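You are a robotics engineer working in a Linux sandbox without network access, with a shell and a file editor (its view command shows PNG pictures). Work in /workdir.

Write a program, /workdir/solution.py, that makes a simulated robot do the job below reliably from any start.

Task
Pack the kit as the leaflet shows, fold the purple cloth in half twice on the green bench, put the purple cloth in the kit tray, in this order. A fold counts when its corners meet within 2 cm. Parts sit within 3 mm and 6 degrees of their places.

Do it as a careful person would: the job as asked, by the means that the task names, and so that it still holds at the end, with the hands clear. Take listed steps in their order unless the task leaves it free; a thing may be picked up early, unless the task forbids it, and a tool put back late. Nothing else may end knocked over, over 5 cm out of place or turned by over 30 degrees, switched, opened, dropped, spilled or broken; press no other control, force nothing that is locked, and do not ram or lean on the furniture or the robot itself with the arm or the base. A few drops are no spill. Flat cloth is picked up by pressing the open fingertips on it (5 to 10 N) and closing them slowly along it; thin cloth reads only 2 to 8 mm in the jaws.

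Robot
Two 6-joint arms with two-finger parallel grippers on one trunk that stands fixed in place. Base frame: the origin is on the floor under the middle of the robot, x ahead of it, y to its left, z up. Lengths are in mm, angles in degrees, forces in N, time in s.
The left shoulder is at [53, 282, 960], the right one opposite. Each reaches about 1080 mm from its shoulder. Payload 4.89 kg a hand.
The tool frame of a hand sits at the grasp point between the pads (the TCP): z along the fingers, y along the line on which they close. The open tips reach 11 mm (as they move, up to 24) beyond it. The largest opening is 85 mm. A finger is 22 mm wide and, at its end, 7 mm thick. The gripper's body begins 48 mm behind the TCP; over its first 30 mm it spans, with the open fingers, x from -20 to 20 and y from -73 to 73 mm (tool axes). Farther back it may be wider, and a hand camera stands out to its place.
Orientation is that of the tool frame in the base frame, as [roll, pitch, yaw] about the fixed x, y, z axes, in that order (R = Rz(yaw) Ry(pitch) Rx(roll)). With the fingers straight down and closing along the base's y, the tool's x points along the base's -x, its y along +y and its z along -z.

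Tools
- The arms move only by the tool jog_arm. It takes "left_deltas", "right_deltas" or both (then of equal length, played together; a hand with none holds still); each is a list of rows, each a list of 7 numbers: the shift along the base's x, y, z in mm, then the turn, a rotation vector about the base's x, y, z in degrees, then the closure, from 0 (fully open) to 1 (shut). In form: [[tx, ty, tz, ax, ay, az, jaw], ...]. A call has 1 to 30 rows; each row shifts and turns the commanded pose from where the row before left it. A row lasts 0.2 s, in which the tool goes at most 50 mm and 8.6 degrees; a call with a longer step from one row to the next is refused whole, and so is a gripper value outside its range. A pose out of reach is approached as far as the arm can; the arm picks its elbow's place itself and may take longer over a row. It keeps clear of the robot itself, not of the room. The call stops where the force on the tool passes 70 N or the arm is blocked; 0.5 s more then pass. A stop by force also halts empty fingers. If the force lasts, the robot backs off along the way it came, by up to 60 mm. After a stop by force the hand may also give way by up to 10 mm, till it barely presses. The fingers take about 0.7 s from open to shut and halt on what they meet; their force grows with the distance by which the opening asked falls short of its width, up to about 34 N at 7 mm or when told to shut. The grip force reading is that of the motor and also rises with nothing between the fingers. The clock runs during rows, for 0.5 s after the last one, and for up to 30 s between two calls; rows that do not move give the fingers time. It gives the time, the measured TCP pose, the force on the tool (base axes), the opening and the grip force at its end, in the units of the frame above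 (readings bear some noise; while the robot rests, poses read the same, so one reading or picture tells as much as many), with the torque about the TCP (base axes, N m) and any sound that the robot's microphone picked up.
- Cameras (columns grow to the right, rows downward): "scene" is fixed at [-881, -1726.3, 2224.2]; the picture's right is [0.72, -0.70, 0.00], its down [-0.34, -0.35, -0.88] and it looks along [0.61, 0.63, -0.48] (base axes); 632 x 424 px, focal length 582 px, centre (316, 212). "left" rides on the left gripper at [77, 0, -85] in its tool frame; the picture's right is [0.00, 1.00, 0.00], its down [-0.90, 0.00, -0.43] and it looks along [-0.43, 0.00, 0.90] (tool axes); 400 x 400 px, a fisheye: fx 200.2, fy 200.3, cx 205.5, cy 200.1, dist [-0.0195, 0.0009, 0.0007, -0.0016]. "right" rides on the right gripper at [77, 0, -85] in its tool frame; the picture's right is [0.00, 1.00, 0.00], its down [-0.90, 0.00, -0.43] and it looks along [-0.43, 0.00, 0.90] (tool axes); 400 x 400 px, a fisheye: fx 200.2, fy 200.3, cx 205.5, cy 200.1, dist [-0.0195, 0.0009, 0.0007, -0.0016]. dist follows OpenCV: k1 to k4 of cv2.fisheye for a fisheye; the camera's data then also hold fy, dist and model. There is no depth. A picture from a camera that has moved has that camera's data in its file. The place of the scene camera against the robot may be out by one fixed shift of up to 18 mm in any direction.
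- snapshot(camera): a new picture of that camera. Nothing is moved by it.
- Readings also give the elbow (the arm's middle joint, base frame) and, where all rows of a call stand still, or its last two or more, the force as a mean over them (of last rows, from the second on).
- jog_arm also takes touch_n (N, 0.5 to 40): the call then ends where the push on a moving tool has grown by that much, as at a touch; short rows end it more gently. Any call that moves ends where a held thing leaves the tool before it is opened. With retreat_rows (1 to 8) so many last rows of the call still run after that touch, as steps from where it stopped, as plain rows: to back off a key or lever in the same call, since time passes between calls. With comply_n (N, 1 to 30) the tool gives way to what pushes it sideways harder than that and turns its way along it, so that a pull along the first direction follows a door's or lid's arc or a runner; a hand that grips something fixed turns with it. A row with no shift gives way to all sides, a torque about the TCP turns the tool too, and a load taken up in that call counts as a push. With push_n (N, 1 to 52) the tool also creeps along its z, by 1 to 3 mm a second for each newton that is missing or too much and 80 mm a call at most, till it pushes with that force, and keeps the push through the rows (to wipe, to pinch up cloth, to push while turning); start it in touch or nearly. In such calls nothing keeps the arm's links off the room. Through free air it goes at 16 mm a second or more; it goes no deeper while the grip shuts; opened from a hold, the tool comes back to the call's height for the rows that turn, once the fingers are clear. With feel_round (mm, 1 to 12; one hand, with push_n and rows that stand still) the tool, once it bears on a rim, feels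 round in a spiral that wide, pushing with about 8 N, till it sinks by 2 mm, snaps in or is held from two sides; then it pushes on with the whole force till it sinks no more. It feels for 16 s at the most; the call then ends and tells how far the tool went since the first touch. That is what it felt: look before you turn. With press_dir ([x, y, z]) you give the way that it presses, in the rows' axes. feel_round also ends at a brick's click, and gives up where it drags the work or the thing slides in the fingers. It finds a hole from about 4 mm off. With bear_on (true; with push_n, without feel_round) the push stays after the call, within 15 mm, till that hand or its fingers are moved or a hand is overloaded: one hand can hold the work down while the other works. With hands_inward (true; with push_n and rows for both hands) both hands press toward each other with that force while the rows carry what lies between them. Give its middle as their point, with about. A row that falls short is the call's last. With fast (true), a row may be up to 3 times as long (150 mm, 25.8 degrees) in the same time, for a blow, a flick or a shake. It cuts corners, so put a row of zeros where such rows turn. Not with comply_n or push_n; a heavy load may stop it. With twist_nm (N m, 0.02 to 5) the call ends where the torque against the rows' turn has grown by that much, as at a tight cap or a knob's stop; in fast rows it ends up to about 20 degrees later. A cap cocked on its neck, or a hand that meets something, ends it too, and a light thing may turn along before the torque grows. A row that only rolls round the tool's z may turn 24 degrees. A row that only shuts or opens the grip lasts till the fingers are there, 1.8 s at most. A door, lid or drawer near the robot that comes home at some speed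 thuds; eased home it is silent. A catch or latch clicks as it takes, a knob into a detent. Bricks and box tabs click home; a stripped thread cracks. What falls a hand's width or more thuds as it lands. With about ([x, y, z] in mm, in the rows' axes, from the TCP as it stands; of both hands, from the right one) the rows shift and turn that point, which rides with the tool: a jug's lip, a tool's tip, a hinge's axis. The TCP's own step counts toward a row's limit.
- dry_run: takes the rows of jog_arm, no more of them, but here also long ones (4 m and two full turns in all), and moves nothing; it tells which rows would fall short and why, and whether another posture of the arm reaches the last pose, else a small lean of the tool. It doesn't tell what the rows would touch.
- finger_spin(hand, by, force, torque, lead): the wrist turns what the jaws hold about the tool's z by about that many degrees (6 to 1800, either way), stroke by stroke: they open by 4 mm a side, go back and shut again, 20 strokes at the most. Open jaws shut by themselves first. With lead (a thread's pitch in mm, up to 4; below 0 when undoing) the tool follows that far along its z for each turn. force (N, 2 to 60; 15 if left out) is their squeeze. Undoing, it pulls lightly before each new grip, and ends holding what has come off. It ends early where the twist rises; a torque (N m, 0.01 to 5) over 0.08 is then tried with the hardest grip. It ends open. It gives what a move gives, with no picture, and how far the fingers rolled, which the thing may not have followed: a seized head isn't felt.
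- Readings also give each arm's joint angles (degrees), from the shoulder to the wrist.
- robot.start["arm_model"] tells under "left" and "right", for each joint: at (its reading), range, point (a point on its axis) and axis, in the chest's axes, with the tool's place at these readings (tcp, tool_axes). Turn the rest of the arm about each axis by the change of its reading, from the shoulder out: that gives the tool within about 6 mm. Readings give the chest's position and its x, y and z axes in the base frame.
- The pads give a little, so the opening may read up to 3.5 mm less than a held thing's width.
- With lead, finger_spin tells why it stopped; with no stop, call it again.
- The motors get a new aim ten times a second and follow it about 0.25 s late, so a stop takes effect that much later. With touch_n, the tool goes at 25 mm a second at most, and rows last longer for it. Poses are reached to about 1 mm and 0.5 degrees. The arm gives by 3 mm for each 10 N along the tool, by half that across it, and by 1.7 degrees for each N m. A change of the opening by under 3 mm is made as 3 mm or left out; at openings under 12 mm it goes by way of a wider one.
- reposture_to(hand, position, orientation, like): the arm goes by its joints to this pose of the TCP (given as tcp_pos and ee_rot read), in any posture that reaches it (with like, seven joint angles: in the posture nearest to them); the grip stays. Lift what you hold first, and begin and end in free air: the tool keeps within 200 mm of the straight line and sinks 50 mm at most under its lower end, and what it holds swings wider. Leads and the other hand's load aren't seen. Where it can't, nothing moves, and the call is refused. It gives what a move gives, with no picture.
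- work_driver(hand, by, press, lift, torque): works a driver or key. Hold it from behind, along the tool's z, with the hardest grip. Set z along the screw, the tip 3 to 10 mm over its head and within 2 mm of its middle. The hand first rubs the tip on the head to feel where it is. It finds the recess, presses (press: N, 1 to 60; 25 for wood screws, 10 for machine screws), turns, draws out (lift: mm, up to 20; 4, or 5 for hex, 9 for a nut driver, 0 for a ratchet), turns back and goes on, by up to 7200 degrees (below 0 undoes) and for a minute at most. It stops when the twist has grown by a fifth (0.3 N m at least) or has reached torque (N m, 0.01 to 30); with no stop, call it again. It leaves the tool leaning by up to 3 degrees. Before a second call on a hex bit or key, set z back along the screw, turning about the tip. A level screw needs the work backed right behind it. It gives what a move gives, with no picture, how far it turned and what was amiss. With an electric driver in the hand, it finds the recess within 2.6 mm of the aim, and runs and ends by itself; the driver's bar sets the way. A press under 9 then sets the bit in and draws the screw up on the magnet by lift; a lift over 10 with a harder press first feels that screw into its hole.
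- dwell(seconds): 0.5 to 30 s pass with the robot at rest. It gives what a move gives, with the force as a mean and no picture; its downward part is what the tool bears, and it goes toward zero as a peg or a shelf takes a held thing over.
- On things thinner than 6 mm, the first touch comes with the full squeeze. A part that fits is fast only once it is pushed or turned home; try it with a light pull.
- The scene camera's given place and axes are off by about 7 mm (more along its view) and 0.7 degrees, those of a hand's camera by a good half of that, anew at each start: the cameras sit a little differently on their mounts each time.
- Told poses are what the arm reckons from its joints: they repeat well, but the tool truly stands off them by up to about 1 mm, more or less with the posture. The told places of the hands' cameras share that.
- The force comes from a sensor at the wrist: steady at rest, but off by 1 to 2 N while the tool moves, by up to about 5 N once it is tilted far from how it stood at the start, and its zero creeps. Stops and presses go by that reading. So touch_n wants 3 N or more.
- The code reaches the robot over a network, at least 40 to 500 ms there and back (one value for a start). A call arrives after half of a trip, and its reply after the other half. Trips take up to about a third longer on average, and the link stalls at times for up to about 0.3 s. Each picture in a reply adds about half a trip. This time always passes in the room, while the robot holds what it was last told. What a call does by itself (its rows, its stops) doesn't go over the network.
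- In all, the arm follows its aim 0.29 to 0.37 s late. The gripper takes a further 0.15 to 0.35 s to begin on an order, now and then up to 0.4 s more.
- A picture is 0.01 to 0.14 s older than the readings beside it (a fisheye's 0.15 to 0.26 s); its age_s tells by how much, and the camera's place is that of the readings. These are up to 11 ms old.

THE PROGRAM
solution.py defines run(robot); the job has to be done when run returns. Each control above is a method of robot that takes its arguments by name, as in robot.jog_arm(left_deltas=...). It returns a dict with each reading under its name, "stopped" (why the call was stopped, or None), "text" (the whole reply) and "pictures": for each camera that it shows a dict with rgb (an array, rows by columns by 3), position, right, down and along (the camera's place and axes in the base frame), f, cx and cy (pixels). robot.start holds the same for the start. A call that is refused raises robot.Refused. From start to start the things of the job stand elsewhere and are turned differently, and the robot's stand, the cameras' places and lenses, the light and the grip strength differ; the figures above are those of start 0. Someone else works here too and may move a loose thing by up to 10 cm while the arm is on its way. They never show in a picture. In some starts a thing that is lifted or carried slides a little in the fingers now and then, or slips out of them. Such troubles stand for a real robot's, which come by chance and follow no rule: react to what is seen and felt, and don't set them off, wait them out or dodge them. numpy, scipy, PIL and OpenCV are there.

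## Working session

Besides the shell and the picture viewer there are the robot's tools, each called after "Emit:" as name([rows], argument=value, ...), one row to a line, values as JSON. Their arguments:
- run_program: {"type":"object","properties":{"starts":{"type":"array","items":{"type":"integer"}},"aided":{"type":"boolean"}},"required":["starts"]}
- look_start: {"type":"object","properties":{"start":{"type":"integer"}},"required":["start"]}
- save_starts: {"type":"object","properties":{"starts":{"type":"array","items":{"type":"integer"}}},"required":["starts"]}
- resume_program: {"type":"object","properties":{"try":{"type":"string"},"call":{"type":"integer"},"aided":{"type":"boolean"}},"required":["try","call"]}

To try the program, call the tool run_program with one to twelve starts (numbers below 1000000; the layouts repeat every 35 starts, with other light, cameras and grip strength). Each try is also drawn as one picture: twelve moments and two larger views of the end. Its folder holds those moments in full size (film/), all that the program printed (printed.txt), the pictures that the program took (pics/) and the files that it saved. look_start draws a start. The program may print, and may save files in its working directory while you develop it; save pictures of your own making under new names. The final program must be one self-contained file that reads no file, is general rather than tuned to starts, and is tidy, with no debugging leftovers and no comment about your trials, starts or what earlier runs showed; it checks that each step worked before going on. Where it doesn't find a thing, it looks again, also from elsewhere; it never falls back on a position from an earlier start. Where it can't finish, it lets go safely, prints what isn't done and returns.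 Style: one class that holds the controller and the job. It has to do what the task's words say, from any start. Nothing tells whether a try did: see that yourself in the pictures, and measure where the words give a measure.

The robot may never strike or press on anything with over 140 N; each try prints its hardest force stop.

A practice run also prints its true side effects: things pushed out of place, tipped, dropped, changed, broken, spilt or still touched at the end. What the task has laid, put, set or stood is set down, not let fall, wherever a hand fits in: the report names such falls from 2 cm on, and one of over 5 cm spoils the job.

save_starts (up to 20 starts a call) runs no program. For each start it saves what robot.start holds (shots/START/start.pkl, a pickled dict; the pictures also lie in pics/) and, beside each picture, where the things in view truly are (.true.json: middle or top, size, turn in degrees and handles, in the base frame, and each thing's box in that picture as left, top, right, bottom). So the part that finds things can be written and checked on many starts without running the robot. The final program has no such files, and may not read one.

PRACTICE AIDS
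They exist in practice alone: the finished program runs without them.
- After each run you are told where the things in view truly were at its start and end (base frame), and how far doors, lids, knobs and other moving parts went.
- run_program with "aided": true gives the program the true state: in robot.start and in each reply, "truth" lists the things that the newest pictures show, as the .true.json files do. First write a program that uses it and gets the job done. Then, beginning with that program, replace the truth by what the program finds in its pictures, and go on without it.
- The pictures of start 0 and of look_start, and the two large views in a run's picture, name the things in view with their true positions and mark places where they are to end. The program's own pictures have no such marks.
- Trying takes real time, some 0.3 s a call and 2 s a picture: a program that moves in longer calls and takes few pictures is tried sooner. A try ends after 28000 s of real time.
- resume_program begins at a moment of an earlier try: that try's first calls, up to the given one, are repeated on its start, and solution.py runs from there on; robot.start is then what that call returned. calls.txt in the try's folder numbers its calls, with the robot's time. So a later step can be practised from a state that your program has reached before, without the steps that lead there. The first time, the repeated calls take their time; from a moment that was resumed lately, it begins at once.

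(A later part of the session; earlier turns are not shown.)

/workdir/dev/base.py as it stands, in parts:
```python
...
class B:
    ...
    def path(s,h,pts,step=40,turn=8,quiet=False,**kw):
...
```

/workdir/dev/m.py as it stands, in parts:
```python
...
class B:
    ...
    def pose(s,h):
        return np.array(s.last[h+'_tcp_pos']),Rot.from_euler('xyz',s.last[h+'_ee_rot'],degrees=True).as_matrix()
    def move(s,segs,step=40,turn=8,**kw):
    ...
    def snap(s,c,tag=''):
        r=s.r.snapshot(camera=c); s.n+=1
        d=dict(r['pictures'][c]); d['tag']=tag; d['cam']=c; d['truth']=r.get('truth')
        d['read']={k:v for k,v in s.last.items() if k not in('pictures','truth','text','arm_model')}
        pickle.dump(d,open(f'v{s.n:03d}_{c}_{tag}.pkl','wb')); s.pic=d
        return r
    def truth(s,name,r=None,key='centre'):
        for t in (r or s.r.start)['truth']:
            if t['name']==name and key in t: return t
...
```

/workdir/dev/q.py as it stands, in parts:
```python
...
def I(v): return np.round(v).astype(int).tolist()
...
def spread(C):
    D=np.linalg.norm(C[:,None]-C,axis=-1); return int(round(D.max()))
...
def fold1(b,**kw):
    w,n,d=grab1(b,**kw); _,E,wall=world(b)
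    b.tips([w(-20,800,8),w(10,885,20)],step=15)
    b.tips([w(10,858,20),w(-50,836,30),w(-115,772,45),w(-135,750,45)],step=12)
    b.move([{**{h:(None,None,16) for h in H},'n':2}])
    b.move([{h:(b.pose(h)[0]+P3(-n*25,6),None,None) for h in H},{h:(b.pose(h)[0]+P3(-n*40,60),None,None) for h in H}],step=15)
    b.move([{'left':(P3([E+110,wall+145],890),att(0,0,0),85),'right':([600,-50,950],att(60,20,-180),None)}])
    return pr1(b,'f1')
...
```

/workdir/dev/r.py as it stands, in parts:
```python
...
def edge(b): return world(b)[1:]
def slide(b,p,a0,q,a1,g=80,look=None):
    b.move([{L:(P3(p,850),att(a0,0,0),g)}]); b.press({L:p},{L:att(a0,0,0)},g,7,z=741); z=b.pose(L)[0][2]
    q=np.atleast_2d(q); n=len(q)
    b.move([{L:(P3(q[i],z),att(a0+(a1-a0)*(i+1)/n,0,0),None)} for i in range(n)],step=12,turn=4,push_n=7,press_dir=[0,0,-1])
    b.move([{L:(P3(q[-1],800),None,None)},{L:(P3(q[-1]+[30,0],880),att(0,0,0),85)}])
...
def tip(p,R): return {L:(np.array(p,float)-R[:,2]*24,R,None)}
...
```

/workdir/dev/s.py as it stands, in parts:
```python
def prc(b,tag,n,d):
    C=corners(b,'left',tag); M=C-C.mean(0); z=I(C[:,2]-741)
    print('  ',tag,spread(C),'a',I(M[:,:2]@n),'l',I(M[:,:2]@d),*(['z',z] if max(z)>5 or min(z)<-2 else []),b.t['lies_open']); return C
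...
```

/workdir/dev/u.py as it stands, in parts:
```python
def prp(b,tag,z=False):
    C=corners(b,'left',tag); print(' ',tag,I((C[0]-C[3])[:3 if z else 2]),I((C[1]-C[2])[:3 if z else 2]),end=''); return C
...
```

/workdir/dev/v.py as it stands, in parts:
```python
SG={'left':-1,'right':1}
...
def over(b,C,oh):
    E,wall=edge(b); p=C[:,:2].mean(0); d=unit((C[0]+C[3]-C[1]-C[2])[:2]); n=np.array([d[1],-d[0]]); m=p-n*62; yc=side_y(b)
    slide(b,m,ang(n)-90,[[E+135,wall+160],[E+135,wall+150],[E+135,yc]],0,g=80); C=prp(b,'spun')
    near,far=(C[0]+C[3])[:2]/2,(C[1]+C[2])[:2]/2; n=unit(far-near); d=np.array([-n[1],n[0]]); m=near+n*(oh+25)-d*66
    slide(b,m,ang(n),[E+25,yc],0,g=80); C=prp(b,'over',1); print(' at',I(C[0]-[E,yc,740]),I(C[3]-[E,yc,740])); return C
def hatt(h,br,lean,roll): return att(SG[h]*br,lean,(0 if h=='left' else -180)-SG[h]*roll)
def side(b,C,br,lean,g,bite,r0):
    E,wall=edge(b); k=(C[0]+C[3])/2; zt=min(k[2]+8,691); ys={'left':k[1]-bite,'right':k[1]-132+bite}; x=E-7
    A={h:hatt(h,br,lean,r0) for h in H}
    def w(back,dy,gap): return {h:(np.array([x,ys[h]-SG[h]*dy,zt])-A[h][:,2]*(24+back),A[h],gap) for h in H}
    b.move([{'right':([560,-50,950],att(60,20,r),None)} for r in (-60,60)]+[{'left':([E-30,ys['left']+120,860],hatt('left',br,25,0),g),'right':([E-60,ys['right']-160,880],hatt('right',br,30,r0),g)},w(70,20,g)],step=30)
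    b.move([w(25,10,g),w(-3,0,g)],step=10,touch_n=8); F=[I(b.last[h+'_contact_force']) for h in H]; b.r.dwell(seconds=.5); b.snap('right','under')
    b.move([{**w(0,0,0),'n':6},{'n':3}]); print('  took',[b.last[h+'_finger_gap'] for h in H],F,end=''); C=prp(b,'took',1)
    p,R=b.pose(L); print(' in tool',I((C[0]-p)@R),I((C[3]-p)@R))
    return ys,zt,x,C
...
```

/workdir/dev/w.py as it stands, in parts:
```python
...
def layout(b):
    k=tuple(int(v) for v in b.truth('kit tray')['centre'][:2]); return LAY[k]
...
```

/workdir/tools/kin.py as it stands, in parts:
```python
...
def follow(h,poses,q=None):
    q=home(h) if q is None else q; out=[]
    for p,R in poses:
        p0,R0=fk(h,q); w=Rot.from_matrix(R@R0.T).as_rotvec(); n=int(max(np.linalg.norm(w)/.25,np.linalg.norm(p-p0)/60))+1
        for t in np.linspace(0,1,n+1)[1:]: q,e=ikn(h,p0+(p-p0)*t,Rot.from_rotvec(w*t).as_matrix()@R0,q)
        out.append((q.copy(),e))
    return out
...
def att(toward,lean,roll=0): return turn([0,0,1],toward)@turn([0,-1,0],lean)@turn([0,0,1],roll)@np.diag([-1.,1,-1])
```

Emit:
run_program(starts=[21,22,10,14,6,25], aided=true)

```text
start 21: the program ran to its end; ended at 156 s after 62 calls; force stops 0; side effects: none; picture: runs/036_start21/film.png
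truly, at the start (base frame, mm): kit tray middle [772.0, 56.0, 769.0], turned -94.0 degrees; short black spool middle [687.0, -272.0, 766.0], turned 71.0 degrees; short red spool middle [807.0, -346.0, 766.0], turned 11.0 degrees; short teal spool middle [834.0, -208.0, 766.0], turned 9.0 degrees; short purple spool middle [638.0, -180.0, 766.0], turned 80.0 degrees; short white spool middle [645.0, -344.0, 766.0], turned -116.0 degrees; yellow bead tube middle [753.0, -266.0, 768.0], turned -42.0 degrees; pink bead tube middle [795.0, -103.0, 768.0], turned -164.0 degrees; blue bead tube middle [888.0, -270.0, 768.0], turned 97.0 degrees; orange bead tube middle [848.0, -114.0, 768.0], turned 116.0 degrees; green bead tube middle [749.0, -113.0, 768.0], turned 20.0 degrees; purple cloth middle [789.0, 372.0, 741.0], its own corners [[635.0, 491.0, 741.0], [666.0, 233.0, 741.0], [929.0, 259.0, 741.0], [898.0, 516.0, 741.0]], 100% lying open; green bench top [875.0, 260.0, 740.0], turned -90.0 degrees; kit tray top [713.0, 61.0, 745.0], turned -94.0 degrees
truly, at the end (base frame, mm): kit tray middle [772.0, 56.0, 769.0], turned -94.0 degrees; short black spool middle [687.0, -272.0, 766.0], turned 71.0 degrees; short red spool middle [807.0, -346.0, 766.0], turned 11.0 degrees; short teal spool middle [834.0, -208.0, 766.0], turned 9.0 degrees; short purple spool middle [638.0, -180.0, 766.0], turned 80.0 degrees; short white spool middle [645.0, -344.0, 766.0], turned -116.0 degrees; yellow bead tube middle [753.0, -266.0, 768.0], turned -42.0 degrees; pink bead tube middle [795.0, -103.0, 768.0], turned -164.0 degrees; blue bead tube middle [888.0, -270.0, 768.0], turned 97.0 degrees; orange bead tube middle [848.0, -114.0, 768.0], turned 116.0 degrees; green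 bead tube middle [749.0, -113.0, 768.0], turned 20.0 degrees; purple cloth middle [723.0, 75.0, 753.0], its own corners [[779.0, 129.0, 761.0], [789.0, 110.0, 746.0], [791.0, 111.0, 747.0], [784.0, 122.0, 752.0]], 24% lying open; green bench top [875.0, 260.0, 740.0], turned -90.0 degrees; kit tray top [713.0, 61.0, 745.0], turned -94.0 degrees; class kit leaflet middle [1053.0, -100.0, 873.0], turned -90.0 degrees
lean 18 bite [9, 1] [-116, -115, 114, 107] [2.0, 2.0]
   f1 [6, 5, -1] [1, 0, -1]
  spun [-5, 6] [-1, 0]  over [8, 7, -10] [0, 0, 0] at [5, 64, -67] [-3, 57, -57]
  took [8.6, 0.0] [[-1, 1, -1], [0, -2, -1]]  took [10, -12, -9] [-1, 0, 0] in tool [4, 2, 28] [4, 4, 11]
  arc [9, -10, -2] [1, -3, 0] Fy [1, 1, 0] far moved [-5, 4, 0]
   laid 36 a [-2, 7, 6, -10] l [-16, 6, 8, 2] z [12, 0, 0, 32] 0.27
   F [[-1, 1, 0], [0, -2, -1]] far moved [1, 0, 0]
   f2 18 a [-3, 5, 4, -5] l [-7, -3, 0, 9] z [15, 0, 0, 6] 0.29
   hop 70 y (20, 15) gap 4.3
   hang 19 a [-4, 5, 2, -2] l [4, -8, -1, 6] z [141, 129, 138, 126] 0.14
   f3 26 a [-7, 3, 5, -2] l [11, -8, -7, 4] z [20, 5, 6, 11] 0.24
   in tray [10, 14] 773.0

start 22: the program ran to its end; ended at 118 s after 49 calls; force stops 0; side effects: none; picture: runs/036_start22/film.png
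truly, at the start (base frame, mm): kit tray middle [789.0, 42.0, 769.0], turned -92.0 degrees; short black spool middle [701.0, -171.0, 766.0], turned -118.0 degrees; short red spool middle [790.0, -185.0, 766.0], turned -44.0 degrees; short teal spool middle [885.0, -313.0, 766.0], turned 133.0 degrees; short purple spool middle [740.0, -249.0, 766.0], turned 4.0 degrees; short white spool middle [827.0, -249.0, 766.0], turned 83.0 degrees; yellow bead tube middle [772.0, -314.0, 768.0], turned -156.0 degrees; pink bead tube middle [708.0, -324.0, 768.0], turned -134.0 degrees; blue bead tube middle [913.0, -121.0, 768.0], turned 41.0 degrees; orange bead tube middle [800.0, -116.0, 768.0], turned -177.0 degrees; green bead tube middle [888.0, -185.0, 768.0], turned -43.0 degrees; purple cloth middle [814.0, 339.0, 741.0], its own corners [[677.0, 478.0, 741.0], [675.0, 218.0, 741.0], [938.0, 209.0, 741.0], [942.0, 468.0, 741.0]], 100% lying open; green bench top [875.0, 260.0, 740.0], turned -90.0 degrees; kit tray top [730.0, 44.0, 745.0], turned -92.0 degrees
truly, at the end (base frame, mm): kit tray middle [789.0, 42.0, 769.0], turned -92.0 degrees; short black spool middle [701.0, -171.0, 766.0], turned -118.0 degrees; short red spool middle [790.0, -185.0, 766.0], turned -44.0 degrees; short teal spool middle [885.0, -313.0, 766.0], turned 133.0 degrees; short purple spool middle [740.0, -249.0, 766.0], turned 4.0 degrees; short white spool middle [827.0, -249.0, 766.0], turned 83.0 degrees; yellow bead tube middle [772.0, -314.0, 768.0], turned -156.0 degrees; pink bead tube middle [708.0, -324.0, 768.0], turned -134.0 degrees; blue bead tube middle [913.0, -121.0, 768.0], turned 41.0 degrees; orange bead tube middle [800.0, -116.0, 768.0], turned -177.0 degrees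; green bead tube middle [888.0, -185.0, 768.0], turned -43.0 degrees; purple cloth middle [676.0, 352.0, 736.0], its own corners [[594.0, 385.0, 673.0], [788.0, 386.0, 741.0], [807.0, 425.0, 741.0], [591.0, 439.0, 692.0]], 52% lying open; green bench top [875.0, 260.0, 740.0], turned -90.0 degrees; kit tray top [730.0, 44.0, 745.0], turned -92.0 degrees
lean 14 bite [7, -11] [-115, -103, 114, 108] [2.0, 1.6]
   f1 [-60, 21, 0] [-28, 32, 0]
  spun [-26, -59] [-24, -32]  over [7, -53, -19] [-19, -37, 0] at [5, 44, -67] [-2, 97, -48]
  took [0.0, 0.0] [[-4, 1, 4], [1, 3, 1]]  took [4, -53, -19] [-19, -37, 0] in tool [7, 8, 42] [-4, 41, -2]
  arc [2, -54, -19] [-19, -37, 0] Fy [1, 0, 1] far moved [0, 0, 0]
   laid 226 a [-100, 93, 112, -104] l [-23, -22, 15, 31] z [-68, 0, 0, -49] 0.52
   F [[-3, 0, 3], [0, 3, 0]] far moved [0, 0, 0]
   f2 227 a [-101, 93, 112, -104] l [-24, -23, 16, 30] z [-68, 0, 0, -49] 0.52

start 10: the program ran to its end; ended at 162 s after 62 calls; force stops 0; side effects: none; picture: runs/036_start10/film.png
truly, at the start (base frame, mm): kit tray middle [791.0, 38.0, 769.0], turned -93.0 degrees; short black spool middle [895.0, -338.0, 766.0], turned 108.0 degrees; short red spool middle [867.0, -175.0, 766.0], turned 143.0 degrees; short teal spool middle [695.0, -344.0, 766.0], turned 77.0 degrees; short purple spool middle [648.0, -268.0, 766.0], turned 132.0 degrees; short white spool middle [841.0, -240.0, 766.0], turned 33.0 degrees; yellow bead tube middle [751.0, -342.0, 768.0], turned 59.0 degrees; pink bead tube middle [799.0, -136.0, 768.0], turned 101.0 degrees; blue bead tube middle [728.0, -138.0, 768.0], turned -158.0 degrees; orange bead tube middle [622.0, -151.0, 768.0], turned 170.0 degrees; green bead tube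 middle [780.0, -206.0, 768.0], turned 111.0 degrees; purple cloth middle [824.0, 363.0, 741.0], its own corners [[697.0, 511.0, 741.0], [677.0, 252.0, 741.0], [939.0, 225.0, 741.0], [960.0, 484.0, 741.0]], 100% lying open; green bench top [875.0, 260.0, 740.0], turned -90.0 degrees; kit tray top [732.0, 41.0, 745.0], turned -93.0 degrees
truly, at the end (base frame, mm): kit tray middle [791.0, 38.0, 769.0], turned -93.0 degrees; short black spool middle [895.0, -338.0, 766.0], turned 108.0 degrees; short red spool middle [867.0, -175.0, 766.0], turned 143.0 degrees; short teal spool middle [695.0, -344.0, 766.0], turned 77.0 degrees; short purple spool middle [648.0, -268.0, 766.0], turned 132.0 degrees; short white spool middle [841.0, -240.0, 766.0], turned 33.0 degrees; yellow bead tube middle [751.0, -342.0, 768.0], turned 59.0 degrees; pink bead tube middle [799.0, -136.0, 768.0], turned 101.0 degrees; blue bead tube middle [728.0, -138.0, 768.0], turned -158.0 degrees; orange bead tube middle [622.0, -151.0, 768.0], turned 170.0 degrees; green bead tube middle [780.0, -206.0, 768.0], turned 111.0 degrees; purple cloth middle [739.0, 50.0, 750.0], its own corners [[787.0, 107.0, 758.0], [810.0, 89.0, 747.0], [801.0, 97.0, 746.0], [810.0, 94.0, 748.0]], 27% lying open; green bench top [875.0, 260.0, 740.0], turned -90.0 degrees; kit tray top [732.0, 41.0, 745.0], turned -93.0 degrees; class kit leaflet middle [1053.0, -100.0, 873.0], turned -90.0 degrees
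lean 12 bite [12, -25] [-117, -100, 125, 105] [1.7, 1.7]
   f1 [-5, -9, 0] [-28, -12, 1]
  spun [9, -5] [9, -29]  over [4, -5, 7] [10, -29, 1] at [0, 67, -57] [-4, 72, -64]
  took [1.7, 2.0] [[-1, 0, 2], [2, -1, 1]]  took [15, -6, 9] [12, -29, 1] in tool [-6, -1, 25] [11, 0, 17]
  arc [-1, -1, -14] [15, -31, 1] Fy [0, -1, 0] far moved [-4, 0, 0]
   laid 42 a [-10, 16, 0, -4] l [-14, -5, 25, -6] z [12, 1, 0, 20] 0.29
   F [[-1, 0, 2], [2, 0, 1]] far moved [0, 0, 0]
   f2 38 a [-12, 14, -2, 0] l [-10, -7, 24, -6] z [15, 1, 0, 6] 0.3
   hop 85 y (20, 10) gap 4.0
   hang 36 a [-14, 8, 2, 4] l [3, -5, 2, 1] z [132, 130, 99, 134] 0.12
   f3 31 a [-15, 8, -1, 8] l [10, -8, 0, -3] z [17, 6, 5, 7] 0.27
   in tray [7, 9] 768.0

start 14: the program ran to its end; ended at 127 s after 49 calls; force stops 0; side effects: none; picture: runs/036_start14/film.png
truly, at the start (base frame, mm): kit tray middle [772.0, 44.0, 769.0], turned -100.0 degrees; short black spool middle [847.0, -203.0, 766.0], turned 176.0 degrees; short red spool middle [694.0, -265.0, 766.0], turned 50.0 degrees; short teal spool middle [904.0, -302.0, 766.0], turned -45.0 degrees; short purple spool middle [842.0, -143.0, 766.0], turned -133.0 degrees; short white spool middle [654.0, -327.0, 766.0], turned 8.0 degrees; yellow bead tube middle [749.0, -264.0, 768.0], turned 109.0 degrees; pink bead tube middle [798.0, -281.0, 768.0], turned -26.0 degrees; blue bead tube middle [760.0, -161.0, 768.0], turned -152.0 degrees; orange bead tube middle [675.0, -194.0, 768.0], turned 180.0 degrees; green bead tube middle [748.0, -218.0, 768.0], turned -75.0 degrees; purple cloth middle [783.0, 332.0, 741.0], its own corners [[637.0, 463.0, 741.0], [650.0, 203.0, 741.0], [914.0, 210.0, 741.0], [902.0, 470.0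, 741.0]], 100% lying open; green bench top [875.0, 260.0, 740.0], turned -90.0 degrees; kit tray top [714.0, 54.0, 745.0], turned -100.0 degrees
truly, at the end (base frame, mm): kit tray middle [772.0, 44.0, 769.0], turned -100.0 degrees; short black spool middle [847.0, -203.0, 766.0], turned 176.0 degrees; short red spool middle [694.0, -265.0, 766.0], turned 50.0 degrees; short teal spool middle [904.0, -302.0, 766.0], turned -45.0 degrees; short purple spool middle [842.0, -143.0, 766.0], turned -133.0 degrees; short white spool middle [654.0, -327.0, 766.0], turned 8.0 degrees; yellow bead tube middle [749.0, -264.0, 768.0], turned 109.0 degrees; pink bead tube middle [798.0, -281.0, 768.0], turned -26.0 degrees; blue bead tube middle [760.0, -161.0, 768.0], turned -152.0 degrees; orange bead tube middle [675.0, -194.0, 768.0], turned 180.0 degrees; green bead tube middle [748.0, -218.0, 768.0], turned -75.0 degrees; purple cloth middle [710.0, 351.0, 748.0], its own corners [[761.0, 417.0, 744.0], [779.0, 431.0, 741.0], [772.0, 432.0, 741.0], [743.0, 311.0, 748.0]], 30% lying open; green bench top [875.0, 260.0, 740.0], turned -90.0 degrees; kit tray top [714.0, 54.0, 745.0], turned -100.0 degrees
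lean 16 bite [10, 1] [-116, -115, 114, 106] [1.9, 1.6]
   f1 [5, 6, -1] [0, -1, -1]
  spun [-6, 6] [-1, -1]  over [3, 13, -5] [0, -2, -1] at [0, 69, -70] [-3, 56, -65]
  took [1.6, 1.6] [[-1, 1, -1], [0, -1, 0]]  took [-21, 16, 9] [2, -2, 0] in tool [7, 0, 20] [1, 1, 47]
  arc [10, -3, 51] [6, -1, 0] Fy [1, 1, 1] far moved [-4, 0, 0]
   laid 126 a [0, 14, 8, -23] l [17, 34, 35, -86] z [18, 0, 0, 7] 0.29
   F [[-1, 1, 0], [0, 0, -1]] far moved [1, 1, 0]
   f2 125 a [-3, 15, 8, -21] l [19, 33, 34, -87] z [3, 0, 0, 7] 0.3

start 6: the program ran to its end; ended at 156 s after 62 calls; force stops 0; side effects: none; picture: runs/036_start6/film.png
truly, at the start (base frame, mm): kit tray middle [830.0, 59.0, 769.0], turned -89.0 degrees; short black spool middle [931.0, -146.0, 766.0], turned 156.0 degrees; short red spool middle [837.0, -202.0, 766.0], turned 90.0 degrees; short teal spool middle [833.0, -123.0, 766.0], turned -69.0 degrees; short purple spool middle [706.0, -272.0, 766.0], turned 120.0 degrees; short white spool middle [929.0, -294.0, 766.0], turned -123.0 degrees; yellow bead tube middle [694.0, -192.0, 768.0], turned 175.0 degrees; pink bead tube middle [945.0, -220.0, 768.0], turned -1.0 degrees; blue bead tube middle [753.0, -367.0, 768.0], turned 132.0 degrees; orange bead tube middle [704.0, -147.0, 768.0], turned 87.0 degrees; green bead tube middle [764.0, -269.0, 768.0], turned -136.0 degrees; purple cloth middle [851.0, 364.0, 741.0], its own corners [[701.0, 489.0, 741.0], [724.0, 231.0, 741.0], [986.0, 245.0, 741.0], [966.0, 504.0, 741.0]], 100% lying open; green bench top [925.0, 260.0, 740.0], turned -90.0 degrees; kit tray top [771.0, 58.0, 745.0], turned -89.0 degrees
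truly, at the end (base frame, mm): kit tray middle [830.0, 59.0, 769.0], turned -89.0 degrees; short black spool middle [931.0, -146.0, 766.0], turned 156.0 degrees; short red spool middle [837.0, -202.0, 766.0], turned 90.0 degrees; short teal spool middle [833.0, -123.0, 766.0], turned -69.0 degrees; short purple spool middle [706.0, -272.0, 766.0], turned 120.0 degrees; short white spool middle [929.0, -294.0, 766.0], turned -123.0 degrees; yellow bead tube middle [694.0, -192.0, 768.0], turned 175.0 degrees; pink bead tube middle [945.0, -220.0, 768.0], turned -1.0 degrees; blue bead tube middle [753.0, -367.0, 768.0], turned 132.0 degrees; orange bead tube middle [704.0, -147.0, 768.0], turned 87.0 degrees; green bead tube middle [764.0, -269.0, 768.0], turned -136.0 degrees; purple cloth middle [786.0, 66.0, 754.0], its own corners [[831.0, 129.0, 750.0], [809.0, 117.0, 745.0], [839.0, 139.0, 746.0], [827.0, 128.0, 760.0]], 26% lying open; green bench top [925.0, 260.0, 740.0], turned -90.0 degrees; kit tray top [771.0, 58.0, 745.0], turned -89.0 degrees; class kit leaflet middle [1103.0, -100.0, 873.0], turned -90.0 degrees
lean 32 bite [7, -18] [-115, -99, 117, 108] [1.7, 1.7]
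   f1 [-12, 9, 0] [0, 8, 0]
  spun [-8, -13] [-8, 0]  over [6, -12, -11] [-8, -1, 0] at [3, 60, -66] [-3, 72, -55]
  took [1.7, 1.7] [[-1, -1, 1], [-3, 0, 2]]  took [2, -3, -16] [-7, -1, 0] in tool [6, 5, 27] [-5, 0, 16]
  arc [7, -13, 4] [-1, -11, 0] Fy [-2, -3, -2] far moved [-3, 5, 0]
   laid 35 a [4, 5, 4, -12] l [-14, 6, 18, -9] z [5, 0, 0, 16] 0.28
   F [[-1, -1, 1], [-2, 0, 1]] far moved [-6, 2, 0]
   f2 28 a [5, 4, 3, -12] l [-12, 2, 14, -4] z [2, 0, 0, 15] 0.29
   hop 85 x (10, 20) gap 6.7
   hang 37 a [2, -9, -3, 9] l [-2, -2, 10, -4] z [122, 99, 105, 131] 0.13
   f3 37 a [4, -18, 12, 0] l [1, -11, 11, 0] z [9, 4, 5, 19] 0.26
   in tray [15, 8] 789.0

start 25: the program ran to its end; ended at 162 s after 62 calls; force stops 0; side effects: none; picture: runs/036_start25/film.png
truly, at the start (base frame, mm): kit tray middle [821.0, 39.0, 769.0], turned -92.0 degrees; short black spool middle [845.0, -254.0, 766.0], turned 76.0 degrees; short red spool middle [821.0, -130.0, 766.0], turned 60.0 degrees; short teal spool middle [925.0, -278.0, 766.0], turned 150.0 degrees; short purple spool middle [829.0, -193.0, 766.0], turned -101.0 degrees; short white spool middle [766.0, -347.0, 766.0], turned -102.0 degrees; yellow bead tube middle [710.0, -299.0, 768.0], turned 76.0 degrees; pink bead tube middle [741.0, -187.0, 768.0], turned 136.0 degrees; blue bead tube middle [758.0, -289.0, 768.0], turned 88.0 degrees; orange bead tube middle [758.0, -125.0, 768.0], turned -109.0 degrees; green bead tube middle [838.0, -311.0, 768.0], turned 94.0 degrees; purple cloth middle [806.0, 372.0, 741.0], its own corners [[666.0, 508.0, 741.0], [669.0, 247.0, 741.0], [933.0, 244.0, 741.0], [931.0, 503.0, 741.0]], 100% lying open; green bench top [925.0, 260.0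, 740.0], turned -90.0 degrees; kit tray top [762.0, 41.0, 745.0], turned -92.0 degrees
truly, at the end (base frame, mm): kit tray middle [821.0, 39.0, 769.0], turned -92.0 degrees; short black spool middle [845.0, -254.0, 766.0], turned 76.0 degrees; short red spool middle [821.0, -130.0, 766.0], turned 60.0 degrees; short teal spool middle [925.0, -278.0, 766.0], turned 150.0 degrees; short purple spool middle [829.0, -193.0, 766.0], turned -101.0 degrees; short white spool middle [766.0, -347.0, 766.0], turned -102.0 degrees; yellow bead tube middle [710.0, -299.0, 768.0], turned 76.0 degrees; pink bead tube middle [741.0, -187.0, 768.0], turned 136.0 degrees; blue bead tube middle [758.0, -289.0, 768.0], turned 88.0 degrees; orange bead tube middle [758.0, -125.0, 768.0], turned -109.0 degrees; green bead tube middle [838.0, -311.0, 768.0], turned 94.0 degrees; purple cloth middle [767.0, 51.0, 753.0], its own corners [[820.0, 103.0, 760.0], [835.0, 76.0, 746.0], [814.0, 131.0, 746.0], [835.0, 101.0, 746.0]], 26% lying open; green bench top [925.0, 260.0, 740.0], turned -90.0 degrees; kit tray top [762.0, 41.0, 745.0], turned -92.0 degrees; class kit leaflet middle [1087.0, -81.0, 873.0], turned -89.0 degrees
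lean 28 bite [11, -26] [-116, -101, 127, 105] [1.6, 1.6]
   f1 [-5, -7, 0] [-32, -11, 1]
  spun [7, -5] [9, -32]  over [5, -4, 5] [10, -31, 0] at [-1, 65, -56] [-6, 69, -61]
  took [1.6, 1.6] [[-1, 0, 0], [2, 1, 0]]  took [16, -5, 10] [11, -31, 1] in tool [-4, 0, 26] [14, 0, 18]
  arc [-2, -1, -14] [13, -31, 1] Fy [-1, -1, 0] far moved [-5, -3, 0]
   laid 43 a [-9, 13, -1, -3] l [-14, -6, 26, -5] z [13, 1, 0, 21] 0.29
   F [[-1, 0, 0], [0, 2, 0]] far moved [2, 0, 0]
   f2 38 a [-11, 10, -4, 6] l [-11, -7, 25, -6] z [8, 1, 0, 1] 0.3
   hop 70 y (0, 0) gap 5.5
   hang 43 a [-13, 11, -6, 7] l [10, -12, 0, 2] z [105, 81, 64, 96] 0.13
   f3 59 a [-6, 9, -12, 9] l [0, -27, 28, -2] z [19, 5, 5, 5] 0.26
   in tray [5, 10] 775.0
```

```bash
cd /workdir; cat > tmp/k2.py <<'EOF'
import sys; sys.path[:0]=['/workdir/tools']
from kin import *
def shape(g):
    half=g/2
    blocks=[(11,half,half+7,-15,23),(14,half+5,half+22,-30,-18),(18,half,half+30,-48,-32),(20,0,62+11*g/85,-78,-48),(42,0,45,-160,-80),(60,0,60,-290,-170)]
    P=[]
    for k,(w,i,o,b,f) in enumerate(blocks):
        if k<4: P+=[[x,s*y,z] for s in(-1,1) for x in(-w,0,w) for y in np.linspace(i,o,8) for z in np.linspace(b,f,6)]
        else: P+=[[o*np.cos(a),o*np.sin(a),z] for a in np.arange(0,6.28,.2) for z in np.linspace(b,f,12)]
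    return np.array(P)
def room(br,lean,roll,g,x,z):
    R=att(br,lean,180-roll); P=np.array([x,0,z])+(shape(g)-[0,0,24])@R.T
    d=np.stack([-P[:,0],np.abs(P[:,2]-727.5)-12.5],1); return np.where((d>0).all(1),np.linalg.norm(d,axis=1),d.max(1)).min()
if __name__=='__main__':
  print('check',room(45,55,0,46,-4,685),room(45,60,25,46,-5,686))
  for br,x in((50,2),(55,3),(60,5),(70,5),(80,2)):
    for lean in(60,70,80,88):
        print(br,lean,[max([z for z in range(600,712) if room(br,lean,r,46,x,z)>3],default=0) for r in(0,12,25,35)])
EOF
python tmp/k2.py
```

```text
check -8.134982767139604 3.9602276495351796
50 60 [643, 656, 673, 687]
50 70 [660, 674, 690, 700]
50 80 [676, 691, 702, 709]
50 88 [689, 700, 709, 711]
55 60 [643, 654, 666, 678]
55 70 [658, 670, 685, 693]
55 80 [674, 688, 698, 703]
55 88 [688, 699, 706, 711]
60 60 [639, 639, 640, 639]
60 70 [658, 668, 678, 685]
60 80 [674, 684, 693, 699]
60 88 [688, 697, 703, 708]
70 60 [0, 0, 0, 0]
70 70 [626, 626, 627, 626]
70 80 [661, 662, 660, 662]
70 88 [677, 677, 678, 677]
80 60 [0, 0, 0, 0]
80 70 [0, 0, 0, 0]
80 80 [623, 623, 623, 623]
80 88 [655, 655, 656, 653]
```

```bash
cd /workdir; cat > tmp/k3.py <<'EOF'
import sys; sys.path[:0]=['/workdir/tools','/workdir/tmp']
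from kin import *; from k2 import room
for br,lean,r,x in((62,85,8,5),(65,88,8,5),(60,82,12,5),(65,86,0,5)):
  print(br,lean,r,'zmax',max([z for z in range(600,712) if room(br,lean,r,46,x,z)>3],default=0))
  for E,y in ((592,280),(642,360)):
    for h,sg in (('left',-1),('right',1)):
        r0=0 if h=='left' else 180
        ps=[(np.array([600,-sg*300,1000.]),att(0,0,r0/2)),(np.array([E-50,y-sg*150,850.]),att(sg*br,30,r0-sg*r))]
        for back in (90,0):
            R=att(sg*br,lean,r0-sg*r); ps.append((np.array([E+x,y-sg*40,690.])-R[:,2]*(24+back),R))
        print('  ',E,h,*[(q.round().astype(int).tolist(),round(e)) for q,e in follow(h,ps)[2:]])
EOF
python tmp/k3.py
```

```text
62 85 8 zmax 689
   592 left ([-48, 54, 120, 99, 21, -159], 0) ([-36, 57, 122, 122, 9, -140], 0)
   592 right ([28, 83, 88, 256, 56, -175], 0) ([33, 87, 71, 243, 61, -175], 0)
   642 left ([-50, 57, 106, 86, 23, -160], 0) ([-40, 58, 108, 99, 13, -150], 0)
   642 right ([33, 87, 71, 242, 61, -175], 0) ([36, 95, 48, 227, 64, -174], 0)
65 88 8 zmax 690
   592 left ([-47, 57, 114, 87, 22, -167], 0) ([-36, 58, 115, 93, 11, -162], 0)
   592 right ([26, 86, 84, 258, 51, -174], 0) ([32, 90, 67, 245, 57, -173], 0)
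   642 left ([-49, 60, 99, 75, 24, -168], 0) ([-40, 60, 101, 79, 15, -164], 0)
   642 right ([31, 90, 66, 244, 56, -173], 0) ([35, 98, 42, 228, 60, -173], 0)
60 82 12 zmax 688
   592 left ([-48, 52, 126, 111, 20, -145], 0) ([-36, 59, 127, 150, 10, -115], 0)
   592 right ([29, 81, 92, 253, 59, -173], 0) ([34, 85, 74, 241, 64, -172], 0)
   642 left ([-50, 54, 111, 97, 22, -147], 0) ([-40, 57, 114, 119, 13, -130], 0)
   642 right ([34, 84, 74, 239, 64, -172], 0) ([37, 92, 52, 225, 67, -171], 0)
65 86 0 zmax 684
   592 left ([-47, 55, 116, 92, 23, -170], 0) ([-36, 57, 118, 105, 11, -160], 0)
   592 right ([26, 84, 86, 255, 51, -183], 0) ([32, 88, 69, 243, 57, -183], 0)
   642 left ([-49, 59, 101, 80, 25, -171], 0) ([-40, 59, 104, 88, 15, -165], 0)
   642 right ([31, 88, 68, 242, 56, -183], 0) ([35, 96, 45, 227, 60, -182], 0)
```

```bash
cd /workdir; python - <<'EOF'
s=open('dev/v.py').read()
s=s[:s.index('def side(b')]
s+='''def side(b,yl,yr,zt,bite,br=52,lean=80,g=48,r0=14,unwind=(-60,60)):
    E,wall=edge(b); ys={'left':yl-bite,'right':yr+bite}; x=E+6
    A={h:hatt(h,br,lean,r0) for h in H}
    def w(back,dy,gap): return {h:(np.array([x,ys[h]-SG[h]*dy,zt])-A[h][:,2]*(24+back),A[h],gap) for h in H}
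    b.move([{'right':([560,-50,950],att(60,20,r),None)} for r in unwind]+[{'left':([E-40,ys['left']+120,850],hatt('left',br,35,0),g),'right':([E-60,ys['right']-160,860],hatt('right',br,40,r0),g)},w(70,12,g)],step=30)
    b.move([w(25,10,g),w(-3,0,g)],step=10,touch_n=8); F=[I(b.last[h+'_contact_force']) for h in H]; b.r.dwell(seconds=.5); b.snap('right','under')
    b.move([{**w(0,0,0),'n':6},{'n':3}]); print('  took',[b.last[h+'_finger_gap'] for h in H],F,end=''); C=prp(b,'took',1)
    p,R=b.pose(L); print(' in tool',*[I((c-p)@R) for c in C if c[2]<735])
    return ys,C
def flip2(b,C,ys,zt,rl,rr,zr,sq,wd,br=52,lean=80,r0=14,bl=75):
    E,wall=edge(b); far0=far=(C[1]+C[2])/2; xc=far[0]-130; mid=(ys['left']+ys['right'])/2
    def w(x,z,roll,u,sq=0):
        return {h:tip([x,ys[h]+SG[h]*sq,z if h=='left' else max(z,741+zr*(u>.5))],hatt(h,br+((bl if h=='left' else 58)-br)*u,lean+(48-lean)*min(1,1.3*u),min(roll,rl if h=='left' else rr)))[L] for h in H}
    F=[]
    for seg in ([w(E-22,zt+6,r0+20,0,sq*.3),w(E-30,735,90,.1,sq)],[w(E-22,775,135,.2,sq),w(E+15,815,165,.35,sq)],[w(xc,838,185,.5,sq)]):
        b.move(seg,step=12); F.append(I(b.last['left_contact_force'][1]))
    b.snap('right','arc'); C=prp(b,'arc',1); far=(C[1]+C[2])/2; print(' Fy',F,'far moved',I(far-far0))
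    e=far[1]-22-ys['left']
    for h in H: ys[h]+=e
    b.move([w(xc+65,805,215,.8,sq*.8),w(far[0]-20,772,270,1,sq*.4),w(far[0]-12,754,270,1,2)],step=10); b.snap('right','laid'); X,Y=np.eye(2); prc(b,'laid',X,Y); print('   F',[I(b.last[h+'_contact_force']) for h in H],'far moved',I(np.mean(b.t['own_corners'][1:3],0)-far),'j6',b.last['left_joint angles'][-1])
    b.move([{**{h:(None,None,14) for h in H},'n':3}])
    b.move([{h:(b.pose(h)[0]+[wd[0],-SG[h]*wd[1],wd[2]],None,None) for h in H},{h:(b.pose(h)[0]+[wd[0],-SG[h]*(wd[1]+20),60],None,None) for h in H}],step=8)
    b.move([{'left':([E+100,mid+60,880],hatt('left',30,20,100),None),'right':([600,-50,950],att(60,20,-90),None)},{'left':([E+150,mid,880],att(0,0,0),85)}]); return prc(b,'f2',X,Y)
def fold2s(b,C,oh,bite,zr,sq,wd):
    C=over(b,C,oh); k=(C[0]+C[3])/2; zt=min(k[2]+11,688); ys,C=side(b,k[1],k[1]-132,zt,bite); return flip2(b,C,ys,zt,255,260,zr,sq,wd)
def creep(b,C,ohs):
    E,wall=edge(b); k=C[:,:2].mean(0); x=k[0]-130; y=k[1]-66
    for oh in ohs:
        m=np.array([max(x+70,E+30),y]); dx=E-oh-x; m[0]=max(m[0],E+20-dx); slide(b,m,0,m+[dx,0],0); x+=dx; C=prc(b,'oh%d'%oh,*np.eye(2)); print('    corner x',I(C[:,0].mean()-E),'want',I(x+130-E))
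    return C
'''
open('dev/v.py','w').write(s)
EOF
cat > dev/c27.py <<'EOF'
def run(robot):
    b=B(robot); k=layout(b); b.tray=b.truth('kit tray',key='top')
    dx,*V={21:((6.5,0),60,26,20,12,(10,24,6)),22:((6.5,2),62,26,20,12,(20,16,6)),10:((9,0),62,30,20,12,(4,28,4)),14:((9,2),62,26,45,16,(10,24,6)),6:((4,0),62,30,45,8,(20,16,6)),25:((11,0),60,26,45,12,(10,24,6))}[k]
    C=fold1(b,dx=dx); C=fold2s(b,C,*V)
    if spread(C)<50 and k in(21,14): creep(b,C,(55,65,72))
EOF
cat dev/m.py dev/w.py dev/q.py dev/r.py dev/s.py dev/u.py dev/v.py dev/c27.py > solution.py; python -m py_compile solution.py
```

```text
(no output)
```

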